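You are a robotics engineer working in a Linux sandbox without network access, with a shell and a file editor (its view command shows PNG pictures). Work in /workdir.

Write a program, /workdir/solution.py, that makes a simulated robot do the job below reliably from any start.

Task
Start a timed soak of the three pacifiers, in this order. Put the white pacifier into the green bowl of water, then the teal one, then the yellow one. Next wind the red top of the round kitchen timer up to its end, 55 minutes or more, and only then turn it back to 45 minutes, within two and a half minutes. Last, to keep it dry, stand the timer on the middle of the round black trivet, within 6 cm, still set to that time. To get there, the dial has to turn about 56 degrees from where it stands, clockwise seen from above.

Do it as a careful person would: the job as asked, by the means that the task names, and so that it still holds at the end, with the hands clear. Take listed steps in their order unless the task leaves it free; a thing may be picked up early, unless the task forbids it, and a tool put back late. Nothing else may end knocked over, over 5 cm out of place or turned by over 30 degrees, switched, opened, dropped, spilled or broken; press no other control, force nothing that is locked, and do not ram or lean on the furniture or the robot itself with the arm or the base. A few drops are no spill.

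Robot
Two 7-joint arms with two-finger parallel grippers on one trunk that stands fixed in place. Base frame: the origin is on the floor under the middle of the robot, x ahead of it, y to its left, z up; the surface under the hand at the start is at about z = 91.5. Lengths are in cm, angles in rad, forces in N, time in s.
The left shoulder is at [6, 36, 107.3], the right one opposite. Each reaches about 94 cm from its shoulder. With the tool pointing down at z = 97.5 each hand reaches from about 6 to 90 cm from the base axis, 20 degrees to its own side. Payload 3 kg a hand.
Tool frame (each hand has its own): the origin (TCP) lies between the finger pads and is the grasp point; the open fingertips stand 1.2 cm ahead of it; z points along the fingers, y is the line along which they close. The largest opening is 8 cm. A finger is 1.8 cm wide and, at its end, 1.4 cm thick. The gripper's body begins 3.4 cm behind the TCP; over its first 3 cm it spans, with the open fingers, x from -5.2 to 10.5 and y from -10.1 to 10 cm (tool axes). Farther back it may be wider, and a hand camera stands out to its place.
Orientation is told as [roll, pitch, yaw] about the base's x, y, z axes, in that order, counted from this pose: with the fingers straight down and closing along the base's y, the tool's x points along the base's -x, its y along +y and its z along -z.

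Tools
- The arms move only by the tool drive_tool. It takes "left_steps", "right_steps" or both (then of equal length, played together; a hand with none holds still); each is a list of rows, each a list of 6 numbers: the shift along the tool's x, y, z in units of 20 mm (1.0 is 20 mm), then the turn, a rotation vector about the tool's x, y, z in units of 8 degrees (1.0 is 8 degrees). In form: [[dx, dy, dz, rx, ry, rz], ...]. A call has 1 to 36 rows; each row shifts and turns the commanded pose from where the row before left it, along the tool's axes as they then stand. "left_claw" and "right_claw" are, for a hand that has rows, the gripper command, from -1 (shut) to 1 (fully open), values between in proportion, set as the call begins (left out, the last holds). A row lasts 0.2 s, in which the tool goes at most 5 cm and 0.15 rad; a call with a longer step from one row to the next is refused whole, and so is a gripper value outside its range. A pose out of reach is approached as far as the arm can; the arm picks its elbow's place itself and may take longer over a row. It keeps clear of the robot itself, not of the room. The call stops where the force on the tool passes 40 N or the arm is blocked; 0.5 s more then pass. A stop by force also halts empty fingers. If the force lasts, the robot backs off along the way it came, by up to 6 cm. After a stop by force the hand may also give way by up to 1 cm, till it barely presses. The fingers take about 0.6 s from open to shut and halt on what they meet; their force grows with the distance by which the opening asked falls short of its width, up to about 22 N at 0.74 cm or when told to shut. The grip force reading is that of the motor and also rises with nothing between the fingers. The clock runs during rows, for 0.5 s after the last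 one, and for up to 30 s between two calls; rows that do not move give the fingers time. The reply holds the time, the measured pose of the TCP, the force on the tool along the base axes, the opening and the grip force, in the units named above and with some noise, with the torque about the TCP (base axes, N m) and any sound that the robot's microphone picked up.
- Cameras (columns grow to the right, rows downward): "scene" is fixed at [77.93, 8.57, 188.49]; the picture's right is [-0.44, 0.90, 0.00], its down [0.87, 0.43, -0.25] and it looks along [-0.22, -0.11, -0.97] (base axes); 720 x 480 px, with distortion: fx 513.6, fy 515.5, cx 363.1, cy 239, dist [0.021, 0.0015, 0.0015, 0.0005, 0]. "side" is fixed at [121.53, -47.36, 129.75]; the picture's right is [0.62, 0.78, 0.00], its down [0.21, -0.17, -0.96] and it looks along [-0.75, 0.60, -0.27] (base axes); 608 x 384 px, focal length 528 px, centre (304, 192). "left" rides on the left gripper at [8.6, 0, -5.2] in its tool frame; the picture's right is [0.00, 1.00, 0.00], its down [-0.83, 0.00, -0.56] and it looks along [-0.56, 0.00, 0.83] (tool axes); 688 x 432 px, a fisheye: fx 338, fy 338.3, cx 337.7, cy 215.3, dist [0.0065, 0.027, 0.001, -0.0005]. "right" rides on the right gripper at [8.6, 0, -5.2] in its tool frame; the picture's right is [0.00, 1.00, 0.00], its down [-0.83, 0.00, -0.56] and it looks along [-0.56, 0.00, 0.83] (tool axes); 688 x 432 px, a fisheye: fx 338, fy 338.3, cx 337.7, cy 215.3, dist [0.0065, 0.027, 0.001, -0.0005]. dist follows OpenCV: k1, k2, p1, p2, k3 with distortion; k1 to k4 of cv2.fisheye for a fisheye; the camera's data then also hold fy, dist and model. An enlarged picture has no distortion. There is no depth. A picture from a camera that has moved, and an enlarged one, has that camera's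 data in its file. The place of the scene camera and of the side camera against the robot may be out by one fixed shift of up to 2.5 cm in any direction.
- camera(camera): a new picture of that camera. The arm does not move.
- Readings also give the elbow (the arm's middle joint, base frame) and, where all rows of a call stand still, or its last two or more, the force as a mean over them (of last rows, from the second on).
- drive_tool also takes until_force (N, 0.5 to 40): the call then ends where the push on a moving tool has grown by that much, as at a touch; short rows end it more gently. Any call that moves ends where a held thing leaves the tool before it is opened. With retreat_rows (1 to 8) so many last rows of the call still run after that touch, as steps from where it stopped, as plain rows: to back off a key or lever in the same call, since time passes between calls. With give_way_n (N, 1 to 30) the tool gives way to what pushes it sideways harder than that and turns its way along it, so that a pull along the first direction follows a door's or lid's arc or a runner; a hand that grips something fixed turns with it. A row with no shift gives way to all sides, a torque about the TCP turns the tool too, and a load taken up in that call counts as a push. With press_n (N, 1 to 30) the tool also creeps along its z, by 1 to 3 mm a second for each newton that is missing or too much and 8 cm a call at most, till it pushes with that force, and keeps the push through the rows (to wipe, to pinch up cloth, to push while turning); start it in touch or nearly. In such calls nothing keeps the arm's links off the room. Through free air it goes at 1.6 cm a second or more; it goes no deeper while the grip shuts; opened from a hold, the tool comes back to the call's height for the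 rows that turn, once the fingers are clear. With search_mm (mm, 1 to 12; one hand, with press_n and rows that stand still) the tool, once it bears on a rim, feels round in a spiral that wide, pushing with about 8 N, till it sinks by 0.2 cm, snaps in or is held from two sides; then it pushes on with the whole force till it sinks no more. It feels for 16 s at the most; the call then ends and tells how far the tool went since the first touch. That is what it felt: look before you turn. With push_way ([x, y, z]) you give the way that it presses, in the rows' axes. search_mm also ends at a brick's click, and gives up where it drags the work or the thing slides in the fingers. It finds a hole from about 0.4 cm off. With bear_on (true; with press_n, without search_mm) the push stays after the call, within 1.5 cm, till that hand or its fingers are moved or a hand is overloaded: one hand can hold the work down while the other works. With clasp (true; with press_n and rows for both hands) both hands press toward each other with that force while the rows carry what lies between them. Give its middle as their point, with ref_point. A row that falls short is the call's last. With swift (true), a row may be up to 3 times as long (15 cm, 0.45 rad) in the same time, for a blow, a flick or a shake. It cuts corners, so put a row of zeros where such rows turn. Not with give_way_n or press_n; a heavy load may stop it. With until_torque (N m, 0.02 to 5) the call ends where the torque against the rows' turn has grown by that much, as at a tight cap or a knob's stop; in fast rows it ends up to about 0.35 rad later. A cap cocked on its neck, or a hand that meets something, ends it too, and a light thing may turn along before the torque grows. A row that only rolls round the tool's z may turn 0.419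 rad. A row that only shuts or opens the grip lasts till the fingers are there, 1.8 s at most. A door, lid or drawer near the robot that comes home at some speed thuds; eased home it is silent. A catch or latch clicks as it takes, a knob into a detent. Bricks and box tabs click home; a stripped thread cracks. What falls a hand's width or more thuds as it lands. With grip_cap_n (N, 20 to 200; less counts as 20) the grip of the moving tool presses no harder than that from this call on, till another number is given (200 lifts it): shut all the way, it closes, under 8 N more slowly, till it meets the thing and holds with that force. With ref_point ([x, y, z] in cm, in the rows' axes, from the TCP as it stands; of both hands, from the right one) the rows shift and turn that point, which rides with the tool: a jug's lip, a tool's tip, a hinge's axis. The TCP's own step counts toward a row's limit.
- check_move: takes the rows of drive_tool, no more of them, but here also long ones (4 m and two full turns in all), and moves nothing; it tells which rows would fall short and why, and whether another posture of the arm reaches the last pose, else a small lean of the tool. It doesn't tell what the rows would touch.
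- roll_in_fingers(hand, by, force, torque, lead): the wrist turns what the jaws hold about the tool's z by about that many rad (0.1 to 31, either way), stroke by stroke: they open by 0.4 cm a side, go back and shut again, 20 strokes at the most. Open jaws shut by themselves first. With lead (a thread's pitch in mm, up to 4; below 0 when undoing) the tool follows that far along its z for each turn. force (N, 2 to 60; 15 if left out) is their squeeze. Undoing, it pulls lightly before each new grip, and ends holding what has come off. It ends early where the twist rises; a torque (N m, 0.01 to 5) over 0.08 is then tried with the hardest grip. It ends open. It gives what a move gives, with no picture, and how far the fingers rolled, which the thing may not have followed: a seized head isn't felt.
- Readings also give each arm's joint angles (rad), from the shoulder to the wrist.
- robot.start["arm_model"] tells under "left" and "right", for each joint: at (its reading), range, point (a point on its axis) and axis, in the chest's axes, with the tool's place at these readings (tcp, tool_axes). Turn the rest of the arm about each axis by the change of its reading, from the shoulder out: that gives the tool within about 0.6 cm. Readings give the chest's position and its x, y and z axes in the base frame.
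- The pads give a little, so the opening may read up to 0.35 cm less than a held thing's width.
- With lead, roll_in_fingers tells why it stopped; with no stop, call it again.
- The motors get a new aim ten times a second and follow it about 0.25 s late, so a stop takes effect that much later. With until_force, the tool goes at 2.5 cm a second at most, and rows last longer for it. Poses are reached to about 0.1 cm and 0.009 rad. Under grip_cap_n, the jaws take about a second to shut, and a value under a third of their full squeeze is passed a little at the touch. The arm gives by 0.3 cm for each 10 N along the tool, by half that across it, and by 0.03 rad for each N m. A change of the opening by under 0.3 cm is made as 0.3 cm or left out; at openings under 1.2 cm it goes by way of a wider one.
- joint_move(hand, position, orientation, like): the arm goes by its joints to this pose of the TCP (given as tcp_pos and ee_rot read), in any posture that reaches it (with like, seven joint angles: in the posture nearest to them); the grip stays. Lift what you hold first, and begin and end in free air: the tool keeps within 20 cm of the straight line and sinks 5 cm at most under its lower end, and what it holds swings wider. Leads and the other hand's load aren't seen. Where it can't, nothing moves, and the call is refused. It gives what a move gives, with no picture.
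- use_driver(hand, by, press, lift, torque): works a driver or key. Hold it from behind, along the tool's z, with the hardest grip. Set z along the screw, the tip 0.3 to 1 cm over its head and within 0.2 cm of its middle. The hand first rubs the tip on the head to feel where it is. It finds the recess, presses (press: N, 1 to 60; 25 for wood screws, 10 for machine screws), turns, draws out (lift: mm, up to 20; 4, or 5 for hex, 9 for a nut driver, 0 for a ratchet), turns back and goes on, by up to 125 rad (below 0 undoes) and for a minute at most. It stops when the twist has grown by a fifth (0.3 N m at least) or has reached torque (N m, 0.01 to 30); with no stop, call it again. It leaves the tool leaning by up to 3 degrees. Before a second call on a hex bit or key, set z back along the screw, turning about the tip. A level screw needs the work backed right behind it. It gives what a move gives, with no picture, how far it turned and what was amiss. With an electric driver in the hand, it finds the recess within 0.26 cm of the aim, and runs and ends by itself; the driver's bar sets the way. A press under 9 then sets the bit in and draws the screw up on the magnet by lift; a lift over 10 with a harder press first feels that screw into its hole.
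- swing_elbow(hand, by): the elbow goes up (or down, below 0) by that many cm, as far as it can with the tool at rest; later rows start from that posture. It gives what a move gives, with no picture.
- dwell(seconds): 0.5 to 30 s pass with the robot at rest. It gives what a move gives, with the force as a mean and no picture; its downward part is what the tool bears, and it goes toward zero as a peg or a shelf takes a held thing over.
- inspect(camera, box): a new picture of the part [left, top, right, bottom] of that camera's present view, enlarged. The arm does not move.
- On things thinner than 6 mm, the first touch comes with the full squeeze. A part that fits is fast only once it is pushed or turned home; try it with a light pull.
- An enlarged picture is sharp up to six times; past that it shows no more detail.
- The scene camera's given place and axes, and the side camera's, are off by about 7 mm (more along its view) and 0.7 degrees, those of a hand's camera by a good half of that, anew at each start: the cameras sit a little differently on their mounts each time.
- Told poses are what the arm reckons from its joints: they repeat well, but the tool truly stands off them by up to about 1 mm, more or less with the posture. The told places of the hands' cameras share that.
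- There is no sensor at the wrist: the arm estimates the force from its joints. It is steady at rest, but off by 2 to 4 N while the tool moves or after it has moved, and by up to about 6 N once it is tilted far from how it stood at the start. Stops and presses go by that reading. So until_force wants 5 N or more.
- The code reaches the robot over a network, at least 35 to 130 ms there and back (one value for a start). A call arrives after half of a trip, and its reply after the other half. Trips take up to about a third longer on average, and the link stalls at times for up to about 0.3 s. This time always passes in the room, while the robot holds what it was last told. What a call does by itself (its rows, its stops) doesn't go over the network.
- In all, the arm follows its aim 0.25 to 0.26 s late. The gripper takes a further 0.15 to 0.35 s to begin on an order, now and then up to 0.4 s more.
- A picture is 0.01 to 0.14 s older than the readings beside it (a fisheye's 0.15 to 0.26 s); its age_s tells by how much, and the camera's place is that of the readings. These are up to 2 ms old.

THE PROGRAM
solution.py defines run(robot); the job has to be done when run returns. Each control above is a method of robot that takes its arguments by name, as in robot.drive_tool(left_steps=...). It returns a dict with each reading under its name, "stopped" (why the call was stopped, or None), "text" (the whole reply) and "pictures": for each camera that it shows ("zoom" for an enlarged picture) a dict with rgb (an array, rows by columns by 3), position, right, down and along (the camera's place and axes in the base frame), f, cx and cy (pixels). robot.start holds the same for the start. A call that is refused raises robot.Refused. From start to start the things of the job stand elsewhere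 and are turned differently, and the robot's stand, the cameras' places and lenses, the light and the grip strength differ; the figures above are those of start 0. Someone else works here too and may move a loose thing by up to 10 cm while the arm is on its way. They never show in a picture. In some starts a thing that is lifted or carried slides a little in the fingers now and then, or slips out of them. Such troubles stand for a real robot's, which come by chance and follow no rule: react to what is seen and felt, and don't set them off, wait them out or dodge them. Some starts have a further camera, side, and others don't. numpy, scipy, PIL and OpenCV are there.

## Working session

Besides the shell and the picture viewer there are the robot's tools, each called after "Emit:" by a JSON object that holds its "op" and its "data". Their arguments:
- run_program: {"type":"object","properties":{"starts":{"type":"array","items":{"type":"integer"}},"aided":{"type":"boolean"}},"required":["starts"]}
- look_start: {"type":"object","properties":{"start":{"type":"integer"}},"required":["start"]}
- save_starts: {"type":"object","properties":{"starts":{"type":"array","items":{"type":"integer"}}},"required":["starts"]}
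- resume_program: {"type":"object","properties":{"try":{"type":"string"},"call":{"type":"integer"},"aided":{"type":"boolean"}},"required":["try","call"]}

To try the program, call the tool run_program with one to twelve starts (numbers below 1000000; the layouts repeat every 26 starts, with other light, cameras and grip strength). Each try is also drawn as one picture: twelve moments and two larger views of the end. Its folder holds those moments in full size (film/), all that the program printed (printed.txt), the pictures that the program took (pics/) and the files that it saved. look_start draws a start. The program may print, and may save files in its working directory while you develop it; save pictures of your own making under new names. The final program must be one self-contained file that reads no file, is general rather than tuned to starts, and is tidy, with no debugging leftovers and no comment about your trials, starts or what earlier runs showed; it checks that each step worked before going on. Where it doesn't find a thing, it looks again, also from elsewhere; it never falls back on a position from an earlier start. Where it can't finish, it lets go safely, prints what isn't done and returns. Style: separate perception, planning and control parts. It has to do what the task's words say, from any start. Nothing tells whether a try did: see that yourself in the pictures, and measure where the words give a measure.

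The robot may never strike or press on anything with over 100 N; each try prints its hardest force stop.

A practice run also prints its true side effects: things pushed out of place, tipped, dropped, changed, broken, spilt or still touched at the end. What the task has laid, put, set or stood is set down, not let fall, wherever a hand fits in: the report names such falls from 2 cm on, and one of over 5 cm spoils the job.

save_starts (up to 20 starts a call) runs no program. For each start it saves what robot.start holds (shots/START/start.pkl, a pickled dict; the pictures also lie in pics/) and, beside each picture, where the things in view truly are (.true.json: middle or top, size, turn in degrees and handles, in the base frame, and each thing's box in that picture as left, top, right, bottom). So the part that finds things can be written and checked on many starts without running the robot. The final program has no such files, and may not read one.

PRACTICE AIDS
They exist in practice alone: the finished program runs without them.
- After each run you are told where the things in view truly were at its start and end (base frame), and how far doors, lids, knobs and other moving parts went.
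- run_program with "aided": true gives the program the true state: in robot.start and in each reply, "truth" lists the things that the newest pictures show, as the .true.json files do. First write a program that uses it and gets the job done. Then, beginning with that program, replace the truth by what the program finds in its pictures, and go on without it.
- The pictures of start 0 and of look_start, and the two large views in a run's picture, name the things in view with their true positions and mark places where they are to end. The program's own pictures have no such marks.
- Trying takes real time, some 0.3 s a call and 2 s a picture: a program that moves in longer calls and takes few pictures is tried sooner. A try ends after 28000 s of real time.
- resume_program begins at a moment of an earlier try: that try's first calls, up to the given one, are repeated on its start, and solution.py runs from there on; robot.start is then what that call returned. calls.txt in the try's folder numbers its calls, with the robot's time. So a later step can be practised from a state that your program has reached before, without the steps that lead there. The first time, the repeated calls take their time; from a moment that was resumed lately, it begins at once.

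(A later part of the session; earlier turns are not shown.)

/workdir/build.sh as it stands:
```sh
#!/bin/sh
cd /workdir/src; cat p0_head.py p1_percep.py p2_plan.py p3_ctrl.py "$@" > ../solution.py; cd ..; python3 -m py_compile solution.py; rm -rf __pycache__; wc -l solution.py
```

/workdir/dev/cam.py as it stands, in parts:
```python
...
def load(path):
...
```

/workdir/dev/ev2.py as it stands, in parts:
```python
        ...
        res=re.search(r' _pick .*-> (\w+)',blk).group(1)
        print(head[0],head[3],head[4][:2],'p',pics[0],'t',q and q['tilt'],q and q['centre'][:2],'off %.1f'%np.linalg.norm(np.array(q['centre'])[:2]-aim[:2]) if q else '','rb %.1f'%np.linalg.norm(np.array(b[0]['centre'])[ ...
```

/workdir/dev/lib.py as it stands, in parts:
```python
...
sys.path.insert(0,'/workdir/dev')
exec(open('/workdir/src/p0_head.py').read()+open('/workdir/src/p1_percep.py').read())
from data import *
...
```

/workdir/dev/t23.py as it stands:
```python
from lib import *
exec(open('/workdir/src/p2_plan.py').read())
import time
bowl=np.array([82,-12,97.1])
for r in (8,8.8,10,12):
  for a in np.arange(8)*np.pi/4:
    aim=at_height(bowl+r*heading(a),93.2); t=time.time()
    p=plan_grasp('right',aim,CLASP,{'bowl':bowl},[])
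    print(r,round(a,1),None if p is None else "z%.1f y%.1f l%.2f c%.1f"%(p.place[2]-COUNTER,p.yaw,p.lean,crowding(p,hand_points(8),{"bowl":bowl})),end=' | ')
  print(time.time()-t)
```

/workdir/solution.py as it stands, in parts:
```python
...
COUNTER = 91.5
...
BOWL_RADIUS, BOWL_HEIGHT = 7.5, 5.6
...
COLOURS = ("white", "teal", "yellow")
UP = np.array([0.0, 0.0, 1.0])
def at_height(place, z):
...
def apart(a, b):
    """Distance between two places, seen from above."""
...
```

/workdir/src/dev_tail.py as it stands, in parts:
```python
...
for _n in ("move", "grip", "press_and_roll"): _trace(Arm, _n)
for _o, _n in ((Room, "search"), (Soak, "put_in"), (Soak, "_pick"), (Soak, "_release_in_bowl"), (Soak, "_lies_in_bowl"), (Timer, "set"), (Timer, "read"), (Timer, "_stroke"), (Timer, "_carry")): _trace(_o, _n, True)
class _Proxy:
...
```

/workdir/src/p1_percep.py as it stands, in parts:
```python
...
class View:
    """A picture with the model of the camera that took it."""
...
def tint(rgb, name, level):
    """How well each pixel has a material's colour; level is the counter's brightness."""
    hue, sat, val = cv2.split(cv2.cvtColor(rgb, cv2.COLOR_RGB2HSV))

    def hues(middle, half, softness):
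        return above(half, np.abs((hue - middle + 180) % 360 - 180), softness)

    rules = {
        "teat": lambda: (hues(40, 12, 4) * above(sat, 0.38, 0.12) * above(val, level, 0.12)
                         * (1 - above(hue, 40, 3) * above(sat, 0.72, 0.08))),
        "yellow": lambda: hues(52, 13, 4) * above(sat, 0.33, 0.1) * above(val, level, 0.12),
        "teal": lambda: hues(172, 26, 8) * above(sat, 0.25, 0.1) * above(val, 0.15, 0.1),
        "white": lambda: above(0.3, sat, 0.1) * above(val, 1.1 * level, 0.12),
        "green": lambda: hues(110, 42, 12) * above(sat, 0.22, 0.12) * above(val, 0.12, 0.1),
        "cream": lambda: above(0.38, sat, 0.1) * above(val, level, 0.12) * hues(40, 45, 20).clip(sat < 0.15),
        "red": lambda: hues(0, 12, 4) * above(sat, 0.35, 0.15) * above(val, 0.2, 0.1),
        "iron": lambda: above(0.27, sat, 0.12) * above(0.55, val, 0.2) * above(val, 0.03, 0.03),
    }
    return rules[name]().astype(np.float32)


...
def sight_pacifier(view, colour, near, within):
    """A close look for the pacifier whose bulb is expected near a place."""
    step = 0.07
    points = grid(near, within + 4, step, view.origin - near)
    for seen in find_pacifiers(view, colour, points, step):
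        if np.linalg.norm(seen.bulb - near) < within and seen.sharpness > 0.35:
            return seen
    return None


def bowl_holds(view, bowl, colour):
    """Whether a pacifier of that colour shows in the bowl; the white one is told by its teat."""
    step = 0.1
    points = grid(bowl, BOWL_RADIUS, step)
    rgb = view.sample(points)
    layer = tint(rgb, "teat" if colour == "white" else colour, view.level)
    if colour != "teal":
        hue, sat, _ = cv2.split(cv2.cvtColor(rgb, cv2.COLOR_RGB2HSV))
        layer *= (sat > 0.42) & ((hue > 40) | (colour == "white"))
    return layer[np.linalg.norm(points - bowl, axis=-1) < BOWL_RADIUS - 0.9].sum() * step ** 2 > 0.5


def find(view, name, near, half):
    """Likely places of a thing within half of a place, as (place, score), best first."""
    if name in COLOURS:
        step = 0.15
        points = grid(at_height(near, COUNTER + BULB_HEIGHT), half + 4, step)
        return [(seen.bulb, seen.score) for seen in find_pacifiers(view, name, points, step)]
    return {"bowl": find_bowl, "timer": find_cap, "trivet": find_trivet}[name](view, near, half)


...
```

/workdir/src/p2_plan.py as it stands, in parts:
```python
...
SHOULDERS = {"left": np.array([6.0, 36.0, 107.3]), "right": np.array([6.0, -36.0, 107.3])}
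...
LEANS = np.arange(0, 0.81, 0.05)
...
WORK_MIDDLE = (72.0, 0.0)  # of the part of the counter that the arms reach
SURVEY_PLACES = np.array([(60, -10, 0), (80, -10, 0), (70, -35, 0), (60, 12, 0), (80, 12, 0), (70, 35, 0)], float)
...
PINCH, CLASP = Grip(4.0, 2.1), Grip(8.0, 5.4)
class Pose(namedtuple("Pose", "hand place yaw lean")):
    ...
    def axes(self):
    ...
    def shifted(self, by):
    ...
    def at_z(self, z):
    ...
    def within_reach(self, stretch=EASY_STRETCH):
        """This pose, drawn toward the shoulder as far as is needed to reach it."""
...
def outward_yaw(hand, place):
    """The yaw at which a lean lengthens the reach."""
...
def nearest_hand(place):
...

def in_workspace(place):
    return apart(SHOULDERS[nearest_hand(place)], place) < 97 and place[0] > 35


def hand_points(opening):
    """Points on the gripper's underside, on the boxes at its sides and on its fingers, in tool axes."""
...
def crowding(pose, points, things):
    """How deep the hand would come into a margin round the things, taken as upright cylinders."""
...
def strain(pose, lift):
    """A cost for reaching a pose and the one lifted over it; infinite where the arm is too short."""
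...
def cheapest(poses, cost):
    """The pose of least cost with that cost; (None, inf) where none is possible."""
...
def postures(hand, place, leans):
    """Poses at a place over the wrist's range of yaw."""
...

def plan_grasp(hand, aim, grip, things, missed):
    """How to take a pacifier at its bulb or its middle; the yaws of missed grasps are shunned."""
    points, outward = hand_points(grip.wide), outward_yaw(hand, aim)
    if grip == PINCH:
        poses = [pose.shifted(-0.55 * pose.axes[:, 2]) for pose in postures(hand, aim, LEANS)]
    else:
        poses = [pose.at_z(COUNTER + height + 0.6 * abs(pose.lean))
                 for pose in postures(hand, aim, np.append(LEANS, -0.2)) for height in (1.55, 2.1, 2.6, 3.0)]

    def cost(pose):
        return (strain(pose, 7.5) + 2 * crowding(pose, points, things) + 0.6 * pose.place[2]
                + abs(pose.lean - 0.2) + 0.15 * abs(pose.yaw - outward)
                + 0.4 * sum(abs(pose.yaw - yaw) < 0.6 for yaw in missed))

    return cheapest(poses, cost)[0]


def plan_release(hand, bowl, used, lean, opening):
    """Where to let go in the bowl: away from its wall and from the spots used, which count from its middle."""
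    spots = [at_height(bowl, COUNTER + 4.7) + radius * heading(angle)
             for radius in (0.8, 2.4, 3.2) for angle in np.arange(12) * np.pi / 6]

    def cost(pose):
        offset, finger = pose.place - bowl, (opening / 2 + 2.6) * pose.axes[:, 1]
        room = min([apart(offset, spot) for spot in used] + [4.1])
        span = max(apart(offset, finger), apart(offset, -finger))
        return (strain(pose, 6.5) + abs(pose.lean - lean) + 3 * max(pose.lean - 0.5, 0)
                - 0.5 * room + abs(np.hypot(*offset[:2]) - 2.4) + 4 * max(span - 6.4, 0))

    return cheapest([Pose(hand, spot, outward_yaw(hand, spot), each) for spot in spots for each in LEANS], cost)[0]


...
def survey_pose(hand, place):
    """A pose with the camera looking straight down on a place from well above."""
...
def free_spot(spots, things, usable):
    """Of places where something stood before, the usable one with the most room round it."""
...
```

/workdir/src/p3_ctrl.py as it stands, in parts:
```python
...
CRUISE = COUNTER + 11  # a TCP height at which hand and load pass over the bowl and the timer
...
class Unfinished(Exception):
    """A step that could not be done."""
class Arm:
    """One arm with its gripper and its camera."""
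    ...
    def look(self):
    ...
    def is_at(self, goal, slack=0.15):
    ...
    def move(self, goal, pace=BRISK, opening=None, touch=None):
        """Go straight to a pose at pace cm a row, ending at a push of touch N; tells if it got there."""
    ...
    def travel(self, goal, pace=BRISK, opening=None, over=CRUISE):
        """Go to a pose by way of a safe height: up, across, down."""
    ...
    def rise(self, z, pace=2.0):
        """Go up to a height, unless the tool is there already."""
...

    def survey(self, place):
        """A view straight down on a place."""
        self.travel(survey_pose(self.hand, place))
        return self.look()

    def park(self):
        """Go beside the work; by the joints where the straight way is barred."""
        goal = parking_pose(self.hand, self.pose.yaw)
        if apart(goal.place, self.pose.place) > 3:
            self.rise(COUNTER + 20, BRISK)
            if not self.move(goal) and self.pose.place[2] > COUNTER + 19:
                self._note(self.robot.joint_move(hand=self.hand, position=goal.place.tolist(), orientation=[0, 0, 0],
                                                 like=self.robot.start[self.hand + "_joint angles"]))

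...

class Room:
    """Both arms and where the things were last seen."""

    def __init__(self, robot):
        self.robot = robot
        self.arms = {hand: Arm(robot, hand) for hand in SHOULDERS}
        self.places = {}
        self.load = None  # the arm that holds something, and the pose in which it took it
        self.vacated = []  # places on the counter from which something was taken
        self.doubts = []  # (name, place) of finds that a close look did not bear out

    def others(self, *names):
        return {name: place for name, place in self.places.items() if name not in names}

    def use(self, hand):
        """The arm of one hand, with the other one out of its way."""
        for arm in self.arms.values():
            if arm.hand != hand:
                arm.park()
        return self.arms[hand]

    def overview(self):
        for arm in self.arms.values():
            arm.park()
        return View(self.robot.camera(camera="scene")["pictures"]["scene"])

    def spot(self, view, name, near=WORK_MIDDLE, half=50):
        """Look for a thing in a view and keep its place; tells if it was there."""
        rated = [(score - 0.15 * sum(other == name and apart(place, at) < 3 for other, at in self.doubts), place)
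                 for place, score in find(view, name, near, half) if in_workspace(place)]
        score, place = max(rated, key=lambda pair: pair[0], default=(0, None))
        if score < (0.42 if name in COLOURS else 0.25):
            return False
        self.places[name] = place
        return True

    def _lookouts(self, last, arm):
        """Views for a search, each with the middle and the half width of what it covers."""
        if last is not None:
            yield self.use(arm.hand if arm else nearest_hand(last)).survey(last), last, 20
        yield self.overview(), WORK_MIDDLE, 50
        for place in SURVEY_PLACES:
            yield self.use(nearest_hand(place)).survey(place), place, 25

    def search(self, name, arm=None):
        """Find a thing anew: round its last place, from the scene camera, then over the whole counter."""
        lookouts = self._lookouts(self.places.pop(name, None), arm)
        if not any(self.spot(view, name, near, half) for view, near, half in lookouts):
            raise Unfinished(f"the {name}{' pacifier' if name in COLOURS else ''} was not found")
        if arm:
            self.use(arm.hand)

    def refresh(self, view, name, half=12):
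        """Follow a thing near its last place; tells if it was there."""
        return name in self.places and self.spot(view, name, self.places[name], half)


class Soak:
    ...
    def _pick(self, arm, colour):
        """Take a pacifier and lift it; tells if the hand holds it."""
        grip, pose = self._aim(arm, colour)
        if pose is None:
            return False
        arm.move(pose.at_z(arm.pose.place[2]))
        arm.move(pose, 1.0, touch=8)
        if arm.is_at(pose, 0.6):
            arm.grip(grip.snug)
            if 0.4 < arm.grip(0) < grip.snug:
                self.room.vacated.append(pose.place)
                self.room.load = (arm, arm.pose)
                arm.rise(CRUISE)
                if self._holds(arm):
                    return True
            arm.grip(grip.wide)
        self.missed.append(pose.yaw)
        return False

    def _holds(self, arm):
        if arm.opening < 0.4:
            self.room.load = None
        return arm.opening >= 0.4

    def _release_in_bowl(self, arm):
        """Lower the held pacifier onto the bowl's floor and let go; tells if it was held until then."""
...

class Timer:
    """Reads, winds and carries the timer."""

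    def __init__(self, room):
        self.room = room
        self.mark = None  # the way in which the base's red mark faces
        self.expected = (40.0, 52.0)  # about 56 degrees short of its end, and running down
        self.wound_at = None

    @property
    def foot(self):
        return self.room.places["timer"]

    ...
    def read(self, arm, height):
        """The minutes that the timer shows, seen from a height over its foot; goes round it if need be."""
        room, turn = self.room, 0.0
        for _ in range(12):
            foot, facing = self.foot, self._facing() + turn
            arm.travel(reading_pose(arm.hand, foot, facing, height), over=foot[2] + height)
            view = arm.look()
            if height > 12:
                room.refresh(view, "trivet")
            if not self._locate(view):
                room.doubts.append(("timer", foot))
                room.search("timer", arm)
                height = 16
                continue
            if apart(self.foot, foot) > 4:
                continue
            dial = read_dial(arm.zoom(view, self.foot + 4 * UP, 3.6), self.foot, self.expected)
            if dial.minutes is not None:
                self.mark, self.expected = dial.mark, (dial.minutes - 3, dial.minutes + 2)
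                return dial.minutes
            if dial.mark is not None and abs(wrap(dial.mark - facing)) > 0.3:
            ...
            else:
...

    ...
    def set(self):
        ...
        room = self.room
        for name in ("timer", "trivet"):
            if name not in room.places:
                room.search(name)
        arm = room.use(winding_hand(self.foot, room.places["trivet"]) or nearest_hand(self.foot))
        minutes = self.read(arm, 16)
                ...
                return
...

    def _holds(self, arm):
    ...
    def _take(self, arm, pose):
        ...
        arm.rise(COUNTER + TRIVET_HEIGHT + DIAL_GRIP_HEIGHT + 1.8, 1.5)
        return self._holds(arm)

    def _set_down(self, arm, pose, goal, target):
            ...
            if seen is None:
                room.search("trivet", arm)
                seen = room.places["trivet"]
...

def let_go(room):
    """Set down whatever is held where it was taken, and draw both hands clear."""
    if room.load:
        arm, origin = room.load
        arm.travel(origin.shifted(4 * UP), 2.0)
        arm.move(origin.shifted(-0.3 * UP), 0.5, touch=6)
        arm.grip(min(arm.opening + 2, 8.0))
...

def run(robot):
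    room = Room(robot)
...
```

```bash
cd /workdir && cp -r src src_bak1 && python3 - <<'E'
import re
def sub(path, old, new):
    t=open(path).read(); assert t.count(old)==1,(path,old[:50],t.count(old)); open(path,'w').write(t.replace(old,new))
def between(path, a, b, new):
    t=open(path).read(); i=t.index(a); j=t.index(b,i); open(path,'w').write(t[:i]+new+t[j:])
P1,P2,P3='src/p1_percep.py','src/p2_plan.py','src/p3_ctrl.py'
sub(P1,"within and seen.sharpness > 0.35:","within and seen.score > 0.5 and seen.sharpness > 0.6:")
between(P1,'''    layer = tint(rgb, "teat" if colour''','def find(view','''    hue, sat, val = cv2.split(cv2.cvtColor(rgb, cv2.COLOR_RGB2HSV))
    layer = {"white": tint(rgb, "teat", view.level) * (sat > 0.42),
             "teal": tint(rgb, "teal", view.level),
             "yellow": (hue > 38) & (hue < 65) & (sat > 0.45) & (val < 0.92)}[colour]
    return layer[np.linalg.norm(points - bowl, axis=-1) < BOWL_RADIUS - 0.9].sum() * step ** 2 > 0.9


# For each thing, the score from which a find counts and the one from which it is sure.
SCORES = {"white": (0.42, 0.72), "teal": (0.42, 0.55), "yellow": (0.42, 0.55),
          "bowl": (0.25, 0.4), "trivet": (0.25, 0.5), "timer": (0.25, 0.6)}


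''')
sub(P2,"< 97 and place[0] > 35","< 97 and place[0] > 45 and abs(place[1]) < 50")
sub(P2,'''def in_workspace(place):''','''def reaches_into(hand, bowl):
    return apart(SHOULDERS[hand], bowl) < 88


def in_workspace(place):''')
between(P2,'def plan_grasp(','def plan_release','''def plan_grasp(hand, aim, grip, things, missed):
    """How to take a pacifier at its bulb or its middle, by choice with the given hand and not as missed before."""
    points = hand_points(grip.wide)
    if grip == PINCH:
        poses = [pose.shifted(-0.55 * pose.axes[:, 2]) for each in SHOULDERS for pose in postures(each, aim, LEANS)]
    else:
        poses = [pose.at_z(COUNTER + height + 0.6 * abs(pose.lean)) for each in SHOULDERS
                 for pose in postures(each, aim, np.append(LEANS, -0.2)) for height in (1.55, 2.1, 2.6, 3.0)]

    def cost(pose):
        return (strain(pose, 7.5) + 2 * crowding(pose, points, things) + 0.6 * pose.place[2]
                + abs(pose.lean - 0.2) + 0.15 * abs(pose.yaw - outward_yaw(pose.hand, aim))
                + 0.4 * (pose.hand != hand) + 6 * (not reaches_into(pose.hand, things["bowl"]))
                + 1.5 * sum(miss.hand == pose.hand and abs(miss.yaw - pose.yaw) < 0.4 for miss in missed))

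    return cheapest(poses, cost)[0]


''')
between(P3,'    def survey(self, place):','    def park(','''    def survey(self, place, opening=None):
        """A view straight down on a place."""
        self.rise(CRUISE)
        self.travel(survey_pose(self.hand, place), opening=opening)
        return self.look()

''')
between(P3,'class Room:','class Timer:','''class Room:
    """Both arms and where the things were last seen."""

    def __init__(self, robot):
        self.robot = robot
        self.arms = {hand: Arm(robot, hand) for hand in SHOULDERS}
        self.arm = self.arms["right"]  # the one in use
        self.places = {}
        self.load = None  # the pose in which the held thing was taken
        self.vacated = []  # places on the counter from which something was taken
        self.doubts = []  # (name, place) of finds that a close look did not bear out

    def others(self, *names):
        return {name: place for name, place in self.places.items() if name not in names}

    def use(self, hand):
        """The arm of one hand, with the other one out of its way."""
        self.arm = self.arms[hand]
        for arm in self.arms.values():
            if arm is not self.arm:
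                arm.park()
        return self.arm

    def holds(self, least):
        """Whether the load is still between the fingers, told by their opening."""
        if self.arms[self.load.hand].opening < least:
            self.load = None
        return self.load is not None

    def unload(self, pose):
        """Lower the load till it bears, at a pose like the one in which it was taken, and let go."""
        arm = self.use(pose.hand)
        arm.travel(pose.at_z(CRUISE).within_reach(), 2.0)
        arm.move(pose.shifted(-0.3 * UP), 0.5, touch=6)
        arm.grip(min(arm.opening + 2, 8.0))
        self.load = None

    def overview(self):
        for arm in self.arms.values():
            arm.park()
        return View(self.robot.camera(camera="scene")["pictures"]["scene"])

    def spot(self, view, name, near=WORK_MIDDLE, half=50, least=0.0):
        """Look for a thing in a view and keep its place; gives the find's score, or 0 where there is none."""
        rated = [(score - 0.08 * sum(other == name and apart(place, at) < 3 for other, at in self.doubts), place)
                 for place, score in find(view, name, near, half) if in_workspace(place)]
        score, place = max(rated, key=lambda pair: pair[0], default=(0, None))
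        if score <= max(least, SCORES[name][0]):
            return 0.0
        self.places[name] = place
        return score

    def refresh(self, view, name, half=12):
        """Follow a thing near its last place; tells if it was there."""
        return name in self.places and self.spot(view, name, self.places[name], half) > 0

    def _lookouts(self, last):
        """Views for a search, each with the middle and the half width of what it covers."""
        if last is not None:
            yield self.arm.survey(last), last, 20
        yield self.overview(), WORK_MIDDLE, 50
        for place in SURVEY_PLACES:
            yield self.use(nearest_hand(place)).survey(place), place, 25

    def search(self, name):
        """Find a thing anew: round its last place, from the scene camera, then over the whole counter."""
        hand, best = self.arm.hand, 0.0
        for view, near, half in self._lookouts(self.places.pop(name, None)):
            best = self.spot(view, name, near, half, best) or best
            if best > SCORES[name][1]:
                break
        self.use(hand)
        if not best:
            raise Unfinished(f"the {name}{' pacifier' if name in COLOURS else ''} was not found")

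    def know(self, *names):
        """Search for those of some things whose places aren't known."""
        for name in names:
            if name not in self.places:
                self.search(name)


class Soak:
    """Puts pacifiers into the bowl."""

    LEAST_WIDTH = 0.4  # of a held pacifier

    def __init__(self, room):
        self.room = room
        self.used = []  # spots in the bowl, from its middle
        self.missed = []  # poses from which the present pacifier was not seen or not caught

    def put_in(self, colour):
        room = self.room
        self.missed = []
        for _ in range(14):
            room.know("bowl", colour)
            released = False
            if self._beside_bowl(colour):
                if not self._pick(colour):
                    room.search(colour)
                    continue
                released = self._release_in_bowl(room.arm)
            if self._lies_in_bowl(colour, released):
                return
        raise Unfinished(f"the {colour} pacifier could not be put into the bowl")

    def _beside_bowl(self, colour):
        return apart(self.room.places[colour], self.room.places["bowl"]) > BOWL_RADIUS - 1.5

    def _missed_near(self, place):
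        return [pose for pose in self.missed if apart(pose.place, place) < 3]

    def _aim(self, colour):
        """Look at a pacifier from over its grasp till grip and place are settled; gives both, or None."""
        room = self.room
        grip, aim = PINCH, room.places[colour]
        for _ in range(4):
            pose = plan_grasp(room.arm.hand, aim, grip, room.others(colour), self._missed_near(aim))
            over = (pose or survey_pose(nearest_hand(aim), aim)).at_z(CRUISE + 1).within_reach()
            room.use(over.hand).travel(over, opening=grip.wide)
            view = room.arm.look()
            room.refresh(view, "bowl")
            room.refresh(view, "timer")
            seen = sight_pacifier(view, colour, room.places[colour], 5.0)
            if seen is None:
                room.doubts.append((colour, aim))
                break
            room.places[colour] = seen.bulb
            fallen = apart(seen.bulb, seen.middle) > 1.0
            change = len(self._missed_near(seen.middle)) % 3 == 2
            planned_grip, planned_aim = grip, aim
            grip, aim = (CLASP, seen.middle) if fallen != change else (PINCH, seen.bulb)
            if pose and grip == planned_grip and apart(aim, planned_aim) < 1.5:
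                return grip, pose.shifted(at_height(aim - planned_aim, 0))
        self.missed.append(over._replace(place=aim))
        return None

    def _pick(self, colour):
        """Take a pacifier and lift it; tells if the hand holds it."""
        room, grasp = self.room, self._aim(colour)
        if grasp is None:
            return False
        arm, (grip, pose) = room.arm, grasp
        arm.move(pose.at_z(CRUISE))
        arm.move(pose, 1.0, touch=8)
        if arm.is_at(pose, 0.6):
            arm.grip(grip.snug)
            if self.LEAST_WIDTH < arm.grip(0) < grip.snug:
                room.vacated.append(pose.place)
                room.load = arm.pose
                arm.rise(CRUISE)
                if room.holds(self.LEAST_WIDTH):
                    return True
            else:
                arm.grip(grip.wide)
        self.missed.append(pose)
        return False

    def _release_in_bowl(self, arm):
        """Lower the held pacifier onto the bowl's floor and let go; tells if it was held until then."""
        room, taken = self.room, self.room.load
        lowest = max(taken.place[2] + 0.3, COUNTER + 2.7)
        force = 5
        for _ in range(8):
            bowl = room.places["bowl"]
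            pose = plan_release(arm.hand, bowl, self.used, taken.lean, arm.opening + 1.4)
            arm.travel((pose or survey_pose(arm.hand, bowl)).at_z(CRUISE).within_reach(), 2.5)
            if not room.holds(self.LEAST_WIDTH):
                return False
            if not room.refresh(arm.look(), "bowl", 15):
                room.search("bowl")
                continue
            if apart(room.places["bowl"], bowl) > 1.0:
                continue
            if pose is None:
                break
            pose = pose.shifted(room.places["bowl"] - bowl).at_z(lowest)
            bowl = room.places["bowl"]
            arm.move(pose.at_z(CRUISE - 0.8), 2.0)
            arm.move(pose, 0.5, touch=force)
            if not room.holds(self.LEAST_WIDTH):
                return False
            if room.refresh(arm.look(), "bowl", 15) and apart(room.places["bowl"], bowl) < 1.2:
                if arm.pose.place[2] < lowest + 2.2 or force > 8:
                    arm.grip(arm.opening + 1.4)
                    room.load = None
                    self.used.append(pose.place - bowl)
                    return True
                force += 2
            arm.rise(CRUISE)
        self._pass_on(taken)
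        return False

    def _pass_on(self, taken):
        """Set the held pacifier down where both hands reach it."""
        room = self.room
        spot = free_spot(room.vacated, room.others(), lambda at: all(reaches_into(hand, at) for hand in SHOULDERS))
        if spot is None:
            raise Unfinished("the bowl could not be reached")
        room.unload(taken._replace(place=at_height(spot, taken.place[2]), yaw=outward_yaw(taken.hand, spot)))

    def _lies_in_bowl(self, colour, released):
        """Whether a pacifier is in the bowl, by two of three signs; else leave its place up to date.

        The signs: it was let go in the bowl, it shows in the bowl, it doesn't show beside the bowl.
        """
        room = self.room
        view = room.arm.survey(room.places["bowl"], 8.0)
        inside = room.refresh(view, "bowl", 15) and bowl_holds(view, room.places["bowl"], colour)
        beside = room.spot(view, colour, room.places["bowl"], 25, SCORES[colour][1]) and self._beside_bowl(colour)
        if sum([released, bool(inside), not beside]) >= 2:
            del room.places[colour]
            return True
        if not beside:
            room.search(colour)
        return False


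''')
t=open(P3).read()
t=t.replace('room.search("timer", arm)','room.search("timer")').replace('room.search("trivet", arm)','room.search("trivet")')
t=t.replace('''        for name in ("timer", "trivet"):
            if name not in room.places:
                room.search(name)
''','''        room.know("timer", "trivet")
''')
t=t.replace('''    def _holds(self, arm):
        if arm.opening < 5.0:
            self.room.load = None
        return arm.opening >= 5.0

''','')
t=t.replace('self.room.load = (arm, arm.pose)','self.room.load = arm.pose').replace('return self._holds(arm)','return self.room.holds(self.LEAST_WIDTH)').replace('self._holds(arm)','room.holds(self.LEAST_WIDTH)')
t=t.replace('''    """Reads, winds and carries the timer."""
''','''    """Reads, winds and carries the timer."""

    LEAST_WIDTH = 5.0  # of its top, when held
''')
i=t.index('def let_go(room):'); j=t.index('def run(robot)')
t=t[:i]+t[j:]
t=t.replace('''    let_go(room)''','''    if room.load:
        room.unload(room.load)
    for arm in room.arms.values():
        arm.park()''')
open(P3,'w').write(t)
E
sed -i 's/(Soak, "_lies_in_bowl"),/(Soak, "_lies_in_bowl"), (Room, "unload"),/' src/dev_tail.py
./build.sh dev_tail.py dev_drop.py; python3 -m pyflakes solution.py 2>&1 | head; sed -n '/^class Timer/,$p' src/p3_ctrl.py | tail -125
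```

```text
1276 solution.py
python3.13: No module named pyflakes
        raise Unfinished("the timer could not be brought within reach")

    def set(self):
        """Wind the top up to its end, then turn it back to 45 minutes."""
        room = self.room
        room.know("timer", "trivet")
        arm = room.use(winding_hand(self.foot, room.places["trivet"]) or nearest_hand(self.foot))
        minutes = self.read(arm, 16)
        room.vacated.append(self.foot)
        for _ in range(14):
            if minutes > 56.7 and self.wound_at is None:
                self.wound_at = arm.time
            if self.wound_at is not None and arm.time - self.wound_at > 140:
                self.wound_at = None
            if self.wound_at is not None and 44.8 < minutes < 46.1:
                return
            arm = self._winding_arm()
            if apart(arm.pose.place, self.foot) < 15:
                self._stroke(arm, (58.1 if self.wound_at is None else 45.4) - minutes)
            minutes = self.read(arm, 8)
        raise Unfinished("the timer could not be set")

    def _carry(self, target):
        """Take the timer by its top and set it down; target gives the place from a view, or None.

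        Tells whether it was set down there, and leaves the timer's place up to date.
        """
        room = self.room
        things = room.others("timer", "trivet")
        foot, goal = self.foot, target(None)
        plan = plan_timer_carry(foot, goal, things, self._facing())
        if plan is None:
            raise Unfinished("the timer is out of reach")
        take, put = plan
        arm = room.use(take.hand)
        done = self._take(arm, take) and self._set_down(arm, put, goal, target)
        arm.grip(8.0)
        arm.rise(COUNTER + 16)
        if not self._locate(arm.look()):
            room.search("timer")
        return done

    def _take(self, arm, pose):
        planned = self.foot
        arm.travel(pose.shifted(3.5 * UP).within_reach(), opening=8.0)
        if not self._locate(arm.look()) or np.linalg.norm(self.foot - planned) > 2.5:
            return False
        pose = pose.shifted(self.foot - planned)
        arm.move(pose.shifted(3.0 * UP))
        arm.move(pose, 1.0, touch=8)
        if not (arm.is_at(pose, 0.5) and self._locate(arm.look(), 4) and apart(self.foot, pose.place) < 0.5):
            return False
        if not 5.6 < arm.grip(0) < 6.6:
            return False
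        self.room.load = arm.pose
        arm.rise(COUNTER + TRIVET_HEIGHT + DIAL_GRIP_HEIGHT + 1.8, 1.5)
        return self.room.holds(self.LEAST_WIDTH)

    def _set_down(self, arm, pose, goal, target):
        room = self.room
        taken, height, force = arm.pose, arm.pose.place[2], 5
        for _ in range(6):
            arm.travel(pose.at_z(height), 2.0, over=height)
            room.places["timer"] = at_height(arm.pose.place, COUNTER)
            if not room.holds(self.LEAST_WIDTH):
                return False
            seen = target(arm.look())
            if seen is None:
                room.search("trivet")
                seen = room.places["trivet"]
            pose, moved, goal = pose.shifted(seen - goal), apart(seen, goal), seen
            if moved > 1.0:
                continue
            arm.move(pose.shifted(-0.6 * UP), 0.4, touch=force)
            if not room.holds(self.LEAST_WIDTH):
                return False
            seen = target(arm.look())
            if seen is not None and apart(seen, goal) < 2.0:
                if arm.pose.place[2] < pose.place[2] + 0.7 or force > 8:
                    room.load = None
                    room.places["timer"] = at_height(arm.pose.place, goal[2])
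                    if self.mark is not None:
                        self.mark += arm.pose.yaw - taken.yaw
                    return True
                force += 2
            arm.rise(height)
        raise Unfinished("the timer could not be set down")

    def stand_on_trivet(self):
        """Carry the timer to the trivet's middle and see that it stands there, still set."""
        room = self.room

        def trivet(view):
            return room.places["trivet"] if view is None or room.refresh(view, "trivet", 13) else None

        for _ in range(6):
            if not self._carry(trivet):
                continue
            minutes = self.read(room.use(winding_hand(self.foot, self.foot) or nearest_hand(self.foot)), 16)
            if abs(minutes - 45) > 1.7:
                self.set()
            elif apart(self.foot, room.places["trivet"]) < 3:
                return
        raise Unfinished("the timer could not be stood on the trivet")


def run(robot):
    room = Room(robot)
    soak, timer = Soak(room), Timer(room)
    steps = [(f"put the {colour} pacifier into the bowl", lambda colour=colour: soak.put_in(colour))
             for colour in COLOURS]
    steps += [("set the timer", timer.set), ("stand the timer on the trivet", timer.stand_on_trivet)]
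    try:
        view = room.overview()
        for name in OUTLINES:
            room.spot(view, name)
        while steps:
            steps[0][1]()
            print("done:", steps.pop(0)[0])
    except (Unfinished, robot.Refused) as trouble:
        print(f"stopped: {trouble}; not done:", ", ".join(name for name, _ in steps))
    if room.load:
        room.unload(room.load)
    for arm in room.arms.values():
        arm.park()
```

```bash
cd /workdir && sed -i 's/head\[3\],head\[4\]\[:2\]/head[3][:2]/; s/_lies_in_bowl \\w \\w+ (/_lies_in_bowl \\w+ (/g' dev/ev2.py && sed -i "s/re.sub(r'<\\\\w \\\\\[\\\\S+ \\\\S+ ','',g\[-1\]\[2\])/re.sub(r' \\\\[\\\\S+ \\\\S+ ',' ',g[-1][2])/" dev/ev2.py && tail -1 dev/ev2.py | cut -c1-420; cd dev; python3 t23.py
```

```text
        print(head[0],head[3][:2],'p',pics[0],'t',q and q['tilt'],q and q['centre'][:2],'off %.1f'%np.linalg.norm(np.array(q['centre'])[:2]-aim[:2]) if q else '','rb %.1f'%np.linalg.norm(np.array(b[0]['centre'])[:2]-aim[:2]) if b else '','w'+g[-1][1][0],re.sub(r' \[\S+ \S+ ',' ',g[-1][2]),'NONE' if 'sight' in pick and re.search(r'sight_pac.*None',pick) else '',mv and 'dz %.1f'%(float(mv.group(3))-float(mv.group(1))),
8 0.0 z3.3 y3.4 l0.50 c1.3 | 8 0.8 z3.3 y3.7 l0.50 c1.3 | 8 1.6 z3.0 y3.8 l0.70 c3.3 | 8 2.4 z1.6 y2.2 l0.15 c0.8 | 8 3.1 z1.7 y3.2 l0.20 c0.7 | 8 3.9 z3.1 y0.8 l0.15 c0.0 | 8 4.7 z1.7 y-1.6 l0.25 c0.6 | 8 5.5 z3.3 y2.6 l0.45 c0.9 | 0.2815248966217041
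8.8 0.0 z3.3 y3.4 l0.55 c1.6 | 8.8 0.8 z3.3 y3.5 l0.55 c1.6 | 8.8 1.6 z3.4 y3.8 l0.60 c2.8 | 8.8 2.4 z2.2 y2.2 l0.20 c0.2 | 8.8 3.1 z1.8 y3.2 l0.40 c0.1 | 8.8 3.9 z3.1 y0.8 l0.15 c0.0 | 8.8 4.7 z1.8 y-1.6 l0.40 c0.1 | 8.8 5.5 z3.3 y2.6 l0.45 c0.9 | 0.271359920501709
10 0.0 z3.4 y3.4 l0.65 c2.2 | 10 0.8 z3.4 y3.5 l0.60 c1.9 | 10 1.6 z1.7 y3.8 l0.30 c2.8 | 10 2.4 z1.7 y2.5 l0.20 c0.0 | 10 3.1 z1.7 y3.2 l0.20 c0.0 | 10 3.9 z1.7 y3.6 l0.20 c0.0 | 10 4.7 z1.7 y1.8 l-0.20 c0.0 | 10 5.5 z3.2 y2.8 l0.40 c0.7 | 0.2704508304595947
12 0.0 z2.0 y3.1 l0.80 c2.9 | 12 0.8 z3.1 y3.2 l0.80 c2.2 | 12 1.6 z2.0 y2.5 l0.70 c1.4 | 12 2.4 z1.7 y2.8 l0.20 c0.0 | 12 3.1 z1.7 y3.5 l0.20 c0.0 | 12 3.9 z1.7 y3.4 l0.20 c0.0 | 12 4.7 z1.5 y2.0 l0.00 c0.0 | 12 5.5 z3.3 y3.1 l0.45 c0.9 | 0.27266812324523926
```

Emit:
{"op": "run_program", "data": {"starts": [28,3,34,41], "aided": true}}

```text
start 28: the program crashed; ended at 845 s after 562 calls; force stops 0; side effects: pacifier was dropped, not set down; pacifier was dropped, not set down; pacifier was dropped, not set down; pacifier was let fall 9 cm into its place; pacifier was let fall 5 cm into its place; pacifier was let fall 7 cm into its place; picture: runs/014_start28/film.png
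truly, at the start (base frame, cm): pacifier middle [60.0, -18.4, 93.5], turned 0.0 degrees; cereal bowl middle [82.2, -15.1, 94.3], turned 3.0 degrees; pacifier middle [76.0, -3.4, 93.5], turned 0.0 degrees; pacifier middle [58.0, -28.4, 93.5], turned 0.0 degrees; dial middle [63.0, -3.0, 96.3], turned to 289.3 degrees (shut 0.0, open 355.0); kitchen timer middle [63.0, -3.0, 93.2], turned 0.0 degrees; trivet top [63.0, 16.0, 93.3], turned 0.0 degrees; bottle teat middle [65.5, 32.0, 105.1], turned 0.0 degrees; baby bottle middle [65.5, 32.0, 97.6], turned 0.0 degrees; trivet middle [63.0, 16.0, 92.4], turned 0.0 degrees; cookie middle [80.1, 28.8, 94.4], turned 120.0 degrees; cookie middle [80.1, 28.8, 93.4], turned -120.0 degrees; cookie middle [78.7, 36.5, 94.4], turned -120.0 degrees; walnut middle [79.2, 13.5, 93.0], turned -180.0 degrees; cookie middle [80.1, 28.8, 92.4], turned 0.0 degrees; cookie box lid middle [86.5, 33.9, 98.4], turned to -0.0 degrees (shut 0.0, open 150.0)
truly, at the end (base frame, cm): pacifier middle [67.3, -5.1, 93.7], turned 133.0 degrees; cereal bowl middle [82.2, -15.1, 94.3], turned 3.0 degrees; pacifier middle [82.6, 2.3, 93.7], turned -134.0 degrees; pacifier middle [70.4, -17.9, 93.5], turned 174.0 degrees; dial middle [62.7, -2.9, 96.3], turned to 205.5 degrees (shut 0.0, open 355.0); kitchen timer middle [62.7, -2.9, 93.2], turned -3.0 degrees; trivet top [63.0, 16.0, 93.3], turned 0.0 degrees; muffin middle [84.8, -44.1, 95.4]; bottle teat middle [65.5, 32.0, 105.1], turned 0.0 degrees; walnut middle [81.3, 7.6, 93.0], turned -9.0 degrees; muffin box lid middle [75.1, -52.0, 98.4], turned to -0.0 degrees (shut 0.0, open 150.0); walnut middle [83.9, 8.6, 93.0], turned 135.0 degrees; muffin middle [69.1, -53.6, 95.4]; walnut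 middle [80.1, 10.7, 93.0], turned -7.0 degrees; muffin middle [80.6, -51.0, 95.4]; muffin box middle [75.0, -52.0, 93.5], turned 59.0 degrees
truly, parts that move: dial turns from 0 (shut) to 355 (open) degrees: 289.3 at the start, 205.5 to 289.3 on the way, 205.5 at the end; cookie box lid turns from 0 (shut) to 150 (open) degrees: -0 at the start, -0 to -0 on the way, -0 at the end; muffin box lid turns from 0 (shut) to 150 (open) degrees: -0 at the start, -0 to -0 on the way, -0 at the end
done: put the white pacifier into the bowl
done: put the teal pacifier into the bowl
stopped: row 1 steps farther than a row can; nothing moved; not done: put the yellow pacifier into the bowl, set the timer, stand the timer on the trivet
Traceback (most recent call last):
  File "solution.py", line 1246, in run
    try: _run(_Proxy(robot))
         ~~~~^^^^^^^^^^^^^^^
  File "solution.py", line 1198, in run
    arm.park()
    ~~~~~~~~^^
  File "solution.py", line 754, in park
    if not self.move(goal) and self.pose.place[2] > COUNTER + 19:
           ~~~~~~~~~^^^^^^
  File "solution.py", line 1219, in wrapped
    r = fn(*a, **k)
  File "solution.py", line 719, in move
    if not self._drive(rows[first:first + 20], opening, **options):
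           ~~~~~~~~~~~^^^^^^^^^^^^^^^^^^^^^^^^^^^^^^^^^^^^^^^^^^^^
  File "solution.py", line 697, in _drive
    reply = self.robot.drive_tool(**{self.hand + "_steps": rows}, **options)
  File "solution.py", line 1232, in call
    rep = hook(s.r, name, k) if hook else getattr(s.r, name)(**k); s.n += 1
                                          ~~~~~~~~~~~~~~~~~~^^^^^
Refused: row 1 steps farther than a row can; nothing moved

start 3: the program ran to its end; ended at 527 s after 323 calls; force stops 0; side effects: spilled 22 ml or g; bowl was pushed out of place; pacifier was dropped, not set down; pacifier was dropped, not set down; something was spilt; pacifier was let fall 7 cm into its place; picture: runs/014_start3/film.png
truly, at the start (base frame, cm): pacifier middle [65.0, -8.4, 93.5], turned 0.0 degrees; cereal bowl middle [83.1, -8.0, 94.3], turned 148.0 degrees; pacifier middle [81.0, 6.6, 93.5], turned 0.0 degrees; pacifier middle [63.0, -18.4, 93.5], turned 0.0 degrees; dial middle [68.0, 7.0, 96.3], turned to 289.3 degrees (shut 0.0, open 355.0); kitchen timer middle [68.0, 7.0, 93.2], turned 0.0 degrees; trivet top [68.0, 26.0, 93.3], turned 0.0 degrees; bottle teat middle [70.5, 42.0, 105.1], turned 0.0 degrees; trivet middle [68.0, 26.0, 92.4], turned 0.0 degrees; baby bottle middle [70.5, 42.0, 97.6], turned 0.0 degrees; walnut middle [84.2, 23.5, 93.0], turned -180.0 degrees; walnut middle [85.2, 20.6, 93.0], turned -6.0 degrees; nut tub lid middle [89.5, 22.0, 96.4], turned 20.0 degrees; walnut middle [86.4, 17.5, 93.0], turned -9.0 degrees; muffin middle [74.0, -43.6, 95.4]; muffin box lid middle [80.1, -42.0, 98.4], turned to -0.0 degrees (shut 0.0, open 150.0)
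truly, at the end (base frame, cm): pacifier middle [68.2, 0.1, 94.4], turned 36.0 degrees; cereal bowl middle [68.2, -2.6, 94.3], turned -51.0 degrees; pacifier middle [84.4, 12.6, 93.6], turned -68.0 degrees; pacifier middle [72.7, -11.1, 92.9], turned -22.0 degrees; dial middle [67.7, 8.2, 96.3], turned to 236.5 degrees (shut 0.0, open 355.0); kitchen timer middle [67.7, 8.2, 93.2], turned -2.0 degrees; trivet top [68.0, 26.0, 93.3], turned 0.0 degrees; bottle teat middle [70.5, 42.0, 105.1], turned 0.0 degrees; paper towel middle [51.2, -49.5, 91.6], its own corners [[39.0, -46.0, 91.5], [53.4, -62.0, 91.5], [63.4, -53.0, 91.7], [49.0, -37.0, 91.5]], 100% lying open; baby bottle middle [70.5, 42.0, 97.6], turned 0.0 degrees; muffin middle [69.9, -50.5, 95.4]; trivet middle [68.0, 26.0, 92.4], turned 0.0 degrees; muffin middle [74.0, -43.6, 95.4]
truly, parts that move: dial turns from 0 (shut) to 355 (open) degrees: 289.3 at the start, 236.5 to 289.3 on the way, 236.5 at the end; muffin box lid turns from 0 (shut) to 150 (open) degrees: -0 at the start, -0 to -0 on the way, -0 at the end
done: put the white pacifier into the bowl
done: put the teal pacifier into the bowl
done: put the yellow pacifier into the bowl
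stopped: test ends; not done: set the timer, stand the timer on the trivet

start 34: the program ran to its end; ended at 724 s after 452 calls; force stops 0; side effects: pacifier was dropped, not set down; pacifier was dropped, not set down; pacifier was let fall 8 cm into its place; pacifier was let fall 7 cm into its place; picture: runs/014_start34/film.png
truly, at the start (base frame, cm): pacifier middle [65.0, -13.4, 93.5], turned 0.0 degrees; cereal bowl middle [87.3, -12.1, 94.3], turned 19.0 degrees; pacifier middle [81.0, 1.6, 93.5], turned 0.0 degrees; pacifier middle [63.0, -23.4, 93.5], turned 0.0 degrees; dial middle [68.0, 2.0, 96.3], turned to 289.2 degrees (shut 0.0, open 355.0); kitchen timer middle [68.0, 2.0, 93.2], turned 0.0 degrees; trivet top [68.0, 21.0, 93.3], turned 0.0 degrees; bottle teat middle [70.5, 37.0, 105.1], turned 0.0 degrees; muffin box lid middle [80.1, -47.0, 98.4], turned to -0.0 degrees (shut 0.0, open 150.0); trivet middle [68.0, 21.0, 92.4], turned 0.0 degrees; muffin middle [74.0, -48.6, 95.4]; baby bottle middle [70.5, 37.0, 97.6], turned 0.0 degrees; muffin middle [89.8, -39.1, 95.4]; muffin middle [85.6, -46.0, 95.4]; muffin box middle [80.0, -47.0, 93.5], turned 59.0 degrees; muffin middle [69.9, -55.5, 95.4]
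truly, at the end (base frame, cm): pacifier middle [84.2, -14.2, 93.7], turned 76.0 degrees; cereal bowl middle [86.1, -12.8, 94.3], turned 16.0 degrees; pacifier middle [71.7, 12.1, 93.8], turned -170.0 degrees; pacifier middle [78.9, -25.5, 92.7], turned -170.0 degrees; dial middle [68.5, 2.1, 96.3], turned to 216.2 degrees (shut 0.0, open 355.0); kitchen timer middle [68.5, 2.1, 93.2], turned 1.0 degrees; trivet top [68.0, 21.0, 93.3], turned 0.0 degrees; bottle teat middle [70.5, 37.0, 105.1], turned 0.0 degrees; paper towel middle [51.2, -54.5, 91.6], its own corners [[39.0, -51.0, 91.5], [53.4, -67.0, 91.5], [63.4, -58.0, 91.7], [49.0, -42.0, 91.5]], 100% lying open; baby bottle middle [70.5, 37.0, 97.6], turned 0.0 degrees; muffin middle [69.9, -55.5, 95.4]; trivet middle [68.0, 21.0, 92.4], turned 0.0 degrees
truly, parts that move: dial turns from 0 (shut) to 355 (open) degrees: 289.2 at the start, 216.2 to 289.2 on the way, 216.2 at the end; muffin box lid turns from 0 (shut) to 150 (open) degrees: -0 at the start, -0 to -0 on the way, -0 at the end
done: put the white pacifier into the bowl
done: put the teal pacifier into the bowl
done: put the yellow pacifier into the bowl
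stopped: test ends; not done: set the timer, stand the timer on the trivet

start 41: the program ran to its end; ended at 547 s after 348 calls; force stops 3, the hardest at 40 N; side effects: pacifier was dropped, not set down; pacifier was let fall 8 cm into its place; picture: runs/014_start41/film.png
truly, at the start (base frame, cm): pacifier middle [60.0, -8.4, 93.5], turned 0.0 degrees; cereal bowl middle [71.9, -7.4, 94.3], turned 178.0 degrees; pacifier middle [76.0, 6.6, 93.5], turned 0.0 degrees; pacifier middle [58.0, -18.4, 93.5], turned 0.0 degrees; dial middle [63.0, 7.0, 96.3], turned to 289.2 degrees (shut 0.0, open 355.0); kitchen timer middle [63.0, 7.0, 93.2], turned 0.0 degrees; trivet top [63.0, 26.0, 93.3], turned 0.0 degrees; bottle teat middle [65.5, 42.0, 105.1], turned 0.0 degrees; muffin box lid middle [75.1, -42.0, 98.4], turned to -0.0 degrees (shut 0.0, open 150.0); muffin middle [69.0, -43.6, 95.4]; trivet middle [63.0, 26.0, 92.4], turned 0.0 degrees; muffin middle [84.8, -34.1, 95.4]; baby bottle middle [65.5, 42.0, 97.6], turned 0.0 degrees; muffin middle [80.6, -41.0, 95.4]; muffin box middle [75.0, -42.0, 93.5], turned 59.0 degrees; muffin middle [64.9, -50.5, 95.4]
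truly, at the end (base frame, cm): pacifier middle [71.5, -8.9, 93.4], turned -112.0 degrees; cereal bowl middle [73.1, -7.6, 94.3], turned -174.0 degrees; pacifier middle [73.5, -6.6, 94.6], turned -162.0 degrees; pacifier middle [65.8, -12.8, 93.7], turned -108.0 degrees; dial middle [63.0, 7.0, 96.3], turned to 234.6 degrees (shut 0.0, open 355.0); kitchen timer middle [63.0, 7.0, 93.2], turned 0.0 degrees; trivet top [63.0, 26.0, 93.3], turned 0.0 degrees; bottle teat middle [65.5, 42.0, 105.1], turned 0.0 degrees; paper towel middle [46.2, -49.5, 91.6], its own corners [[34.0, -46.0, 91.5], [48.4, -62.0, 91.5], [58.4, -53.0, 91.7], [44.0, -37.0, 91.5]], 100% lying open; baby bottle middle [65.5, 42.0, 97.6], turned 0.0 degrees; muffin middle [64.9, -50.5, 95.4]; trivet middle [63.0, 26.0, 92.4], turned 0.0 degrees; muffin middle [69.0, -43.6, 95.4]; muffin box lid middle [75.1, -42.0, 98.4], turned to -0.0 degrees (shut 0.0, open 150.0)
truly, parts that move: dial turns from 0 (shut) to 355 (open) degrees: 289.2 at the start, 234.6 to 289.2 on the way, 234.6 at the end; muffin box lid turns from 0 (shut) to 150 (open) degrees: -0 at the start, -0 to -0 on the way, -0 at the end; cookie box lid turns from 0 (shut) to 150 (open) degrees: -0 at the start, -0 to -0 on the way, -0 at the end
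done: put the white pacifier into the bowl
done: put the teal pacifier into the bowl
done: put the yellow pacifier into the bowl
stopped: test ends; not done: set the timer, stand the timer on the trivet
```

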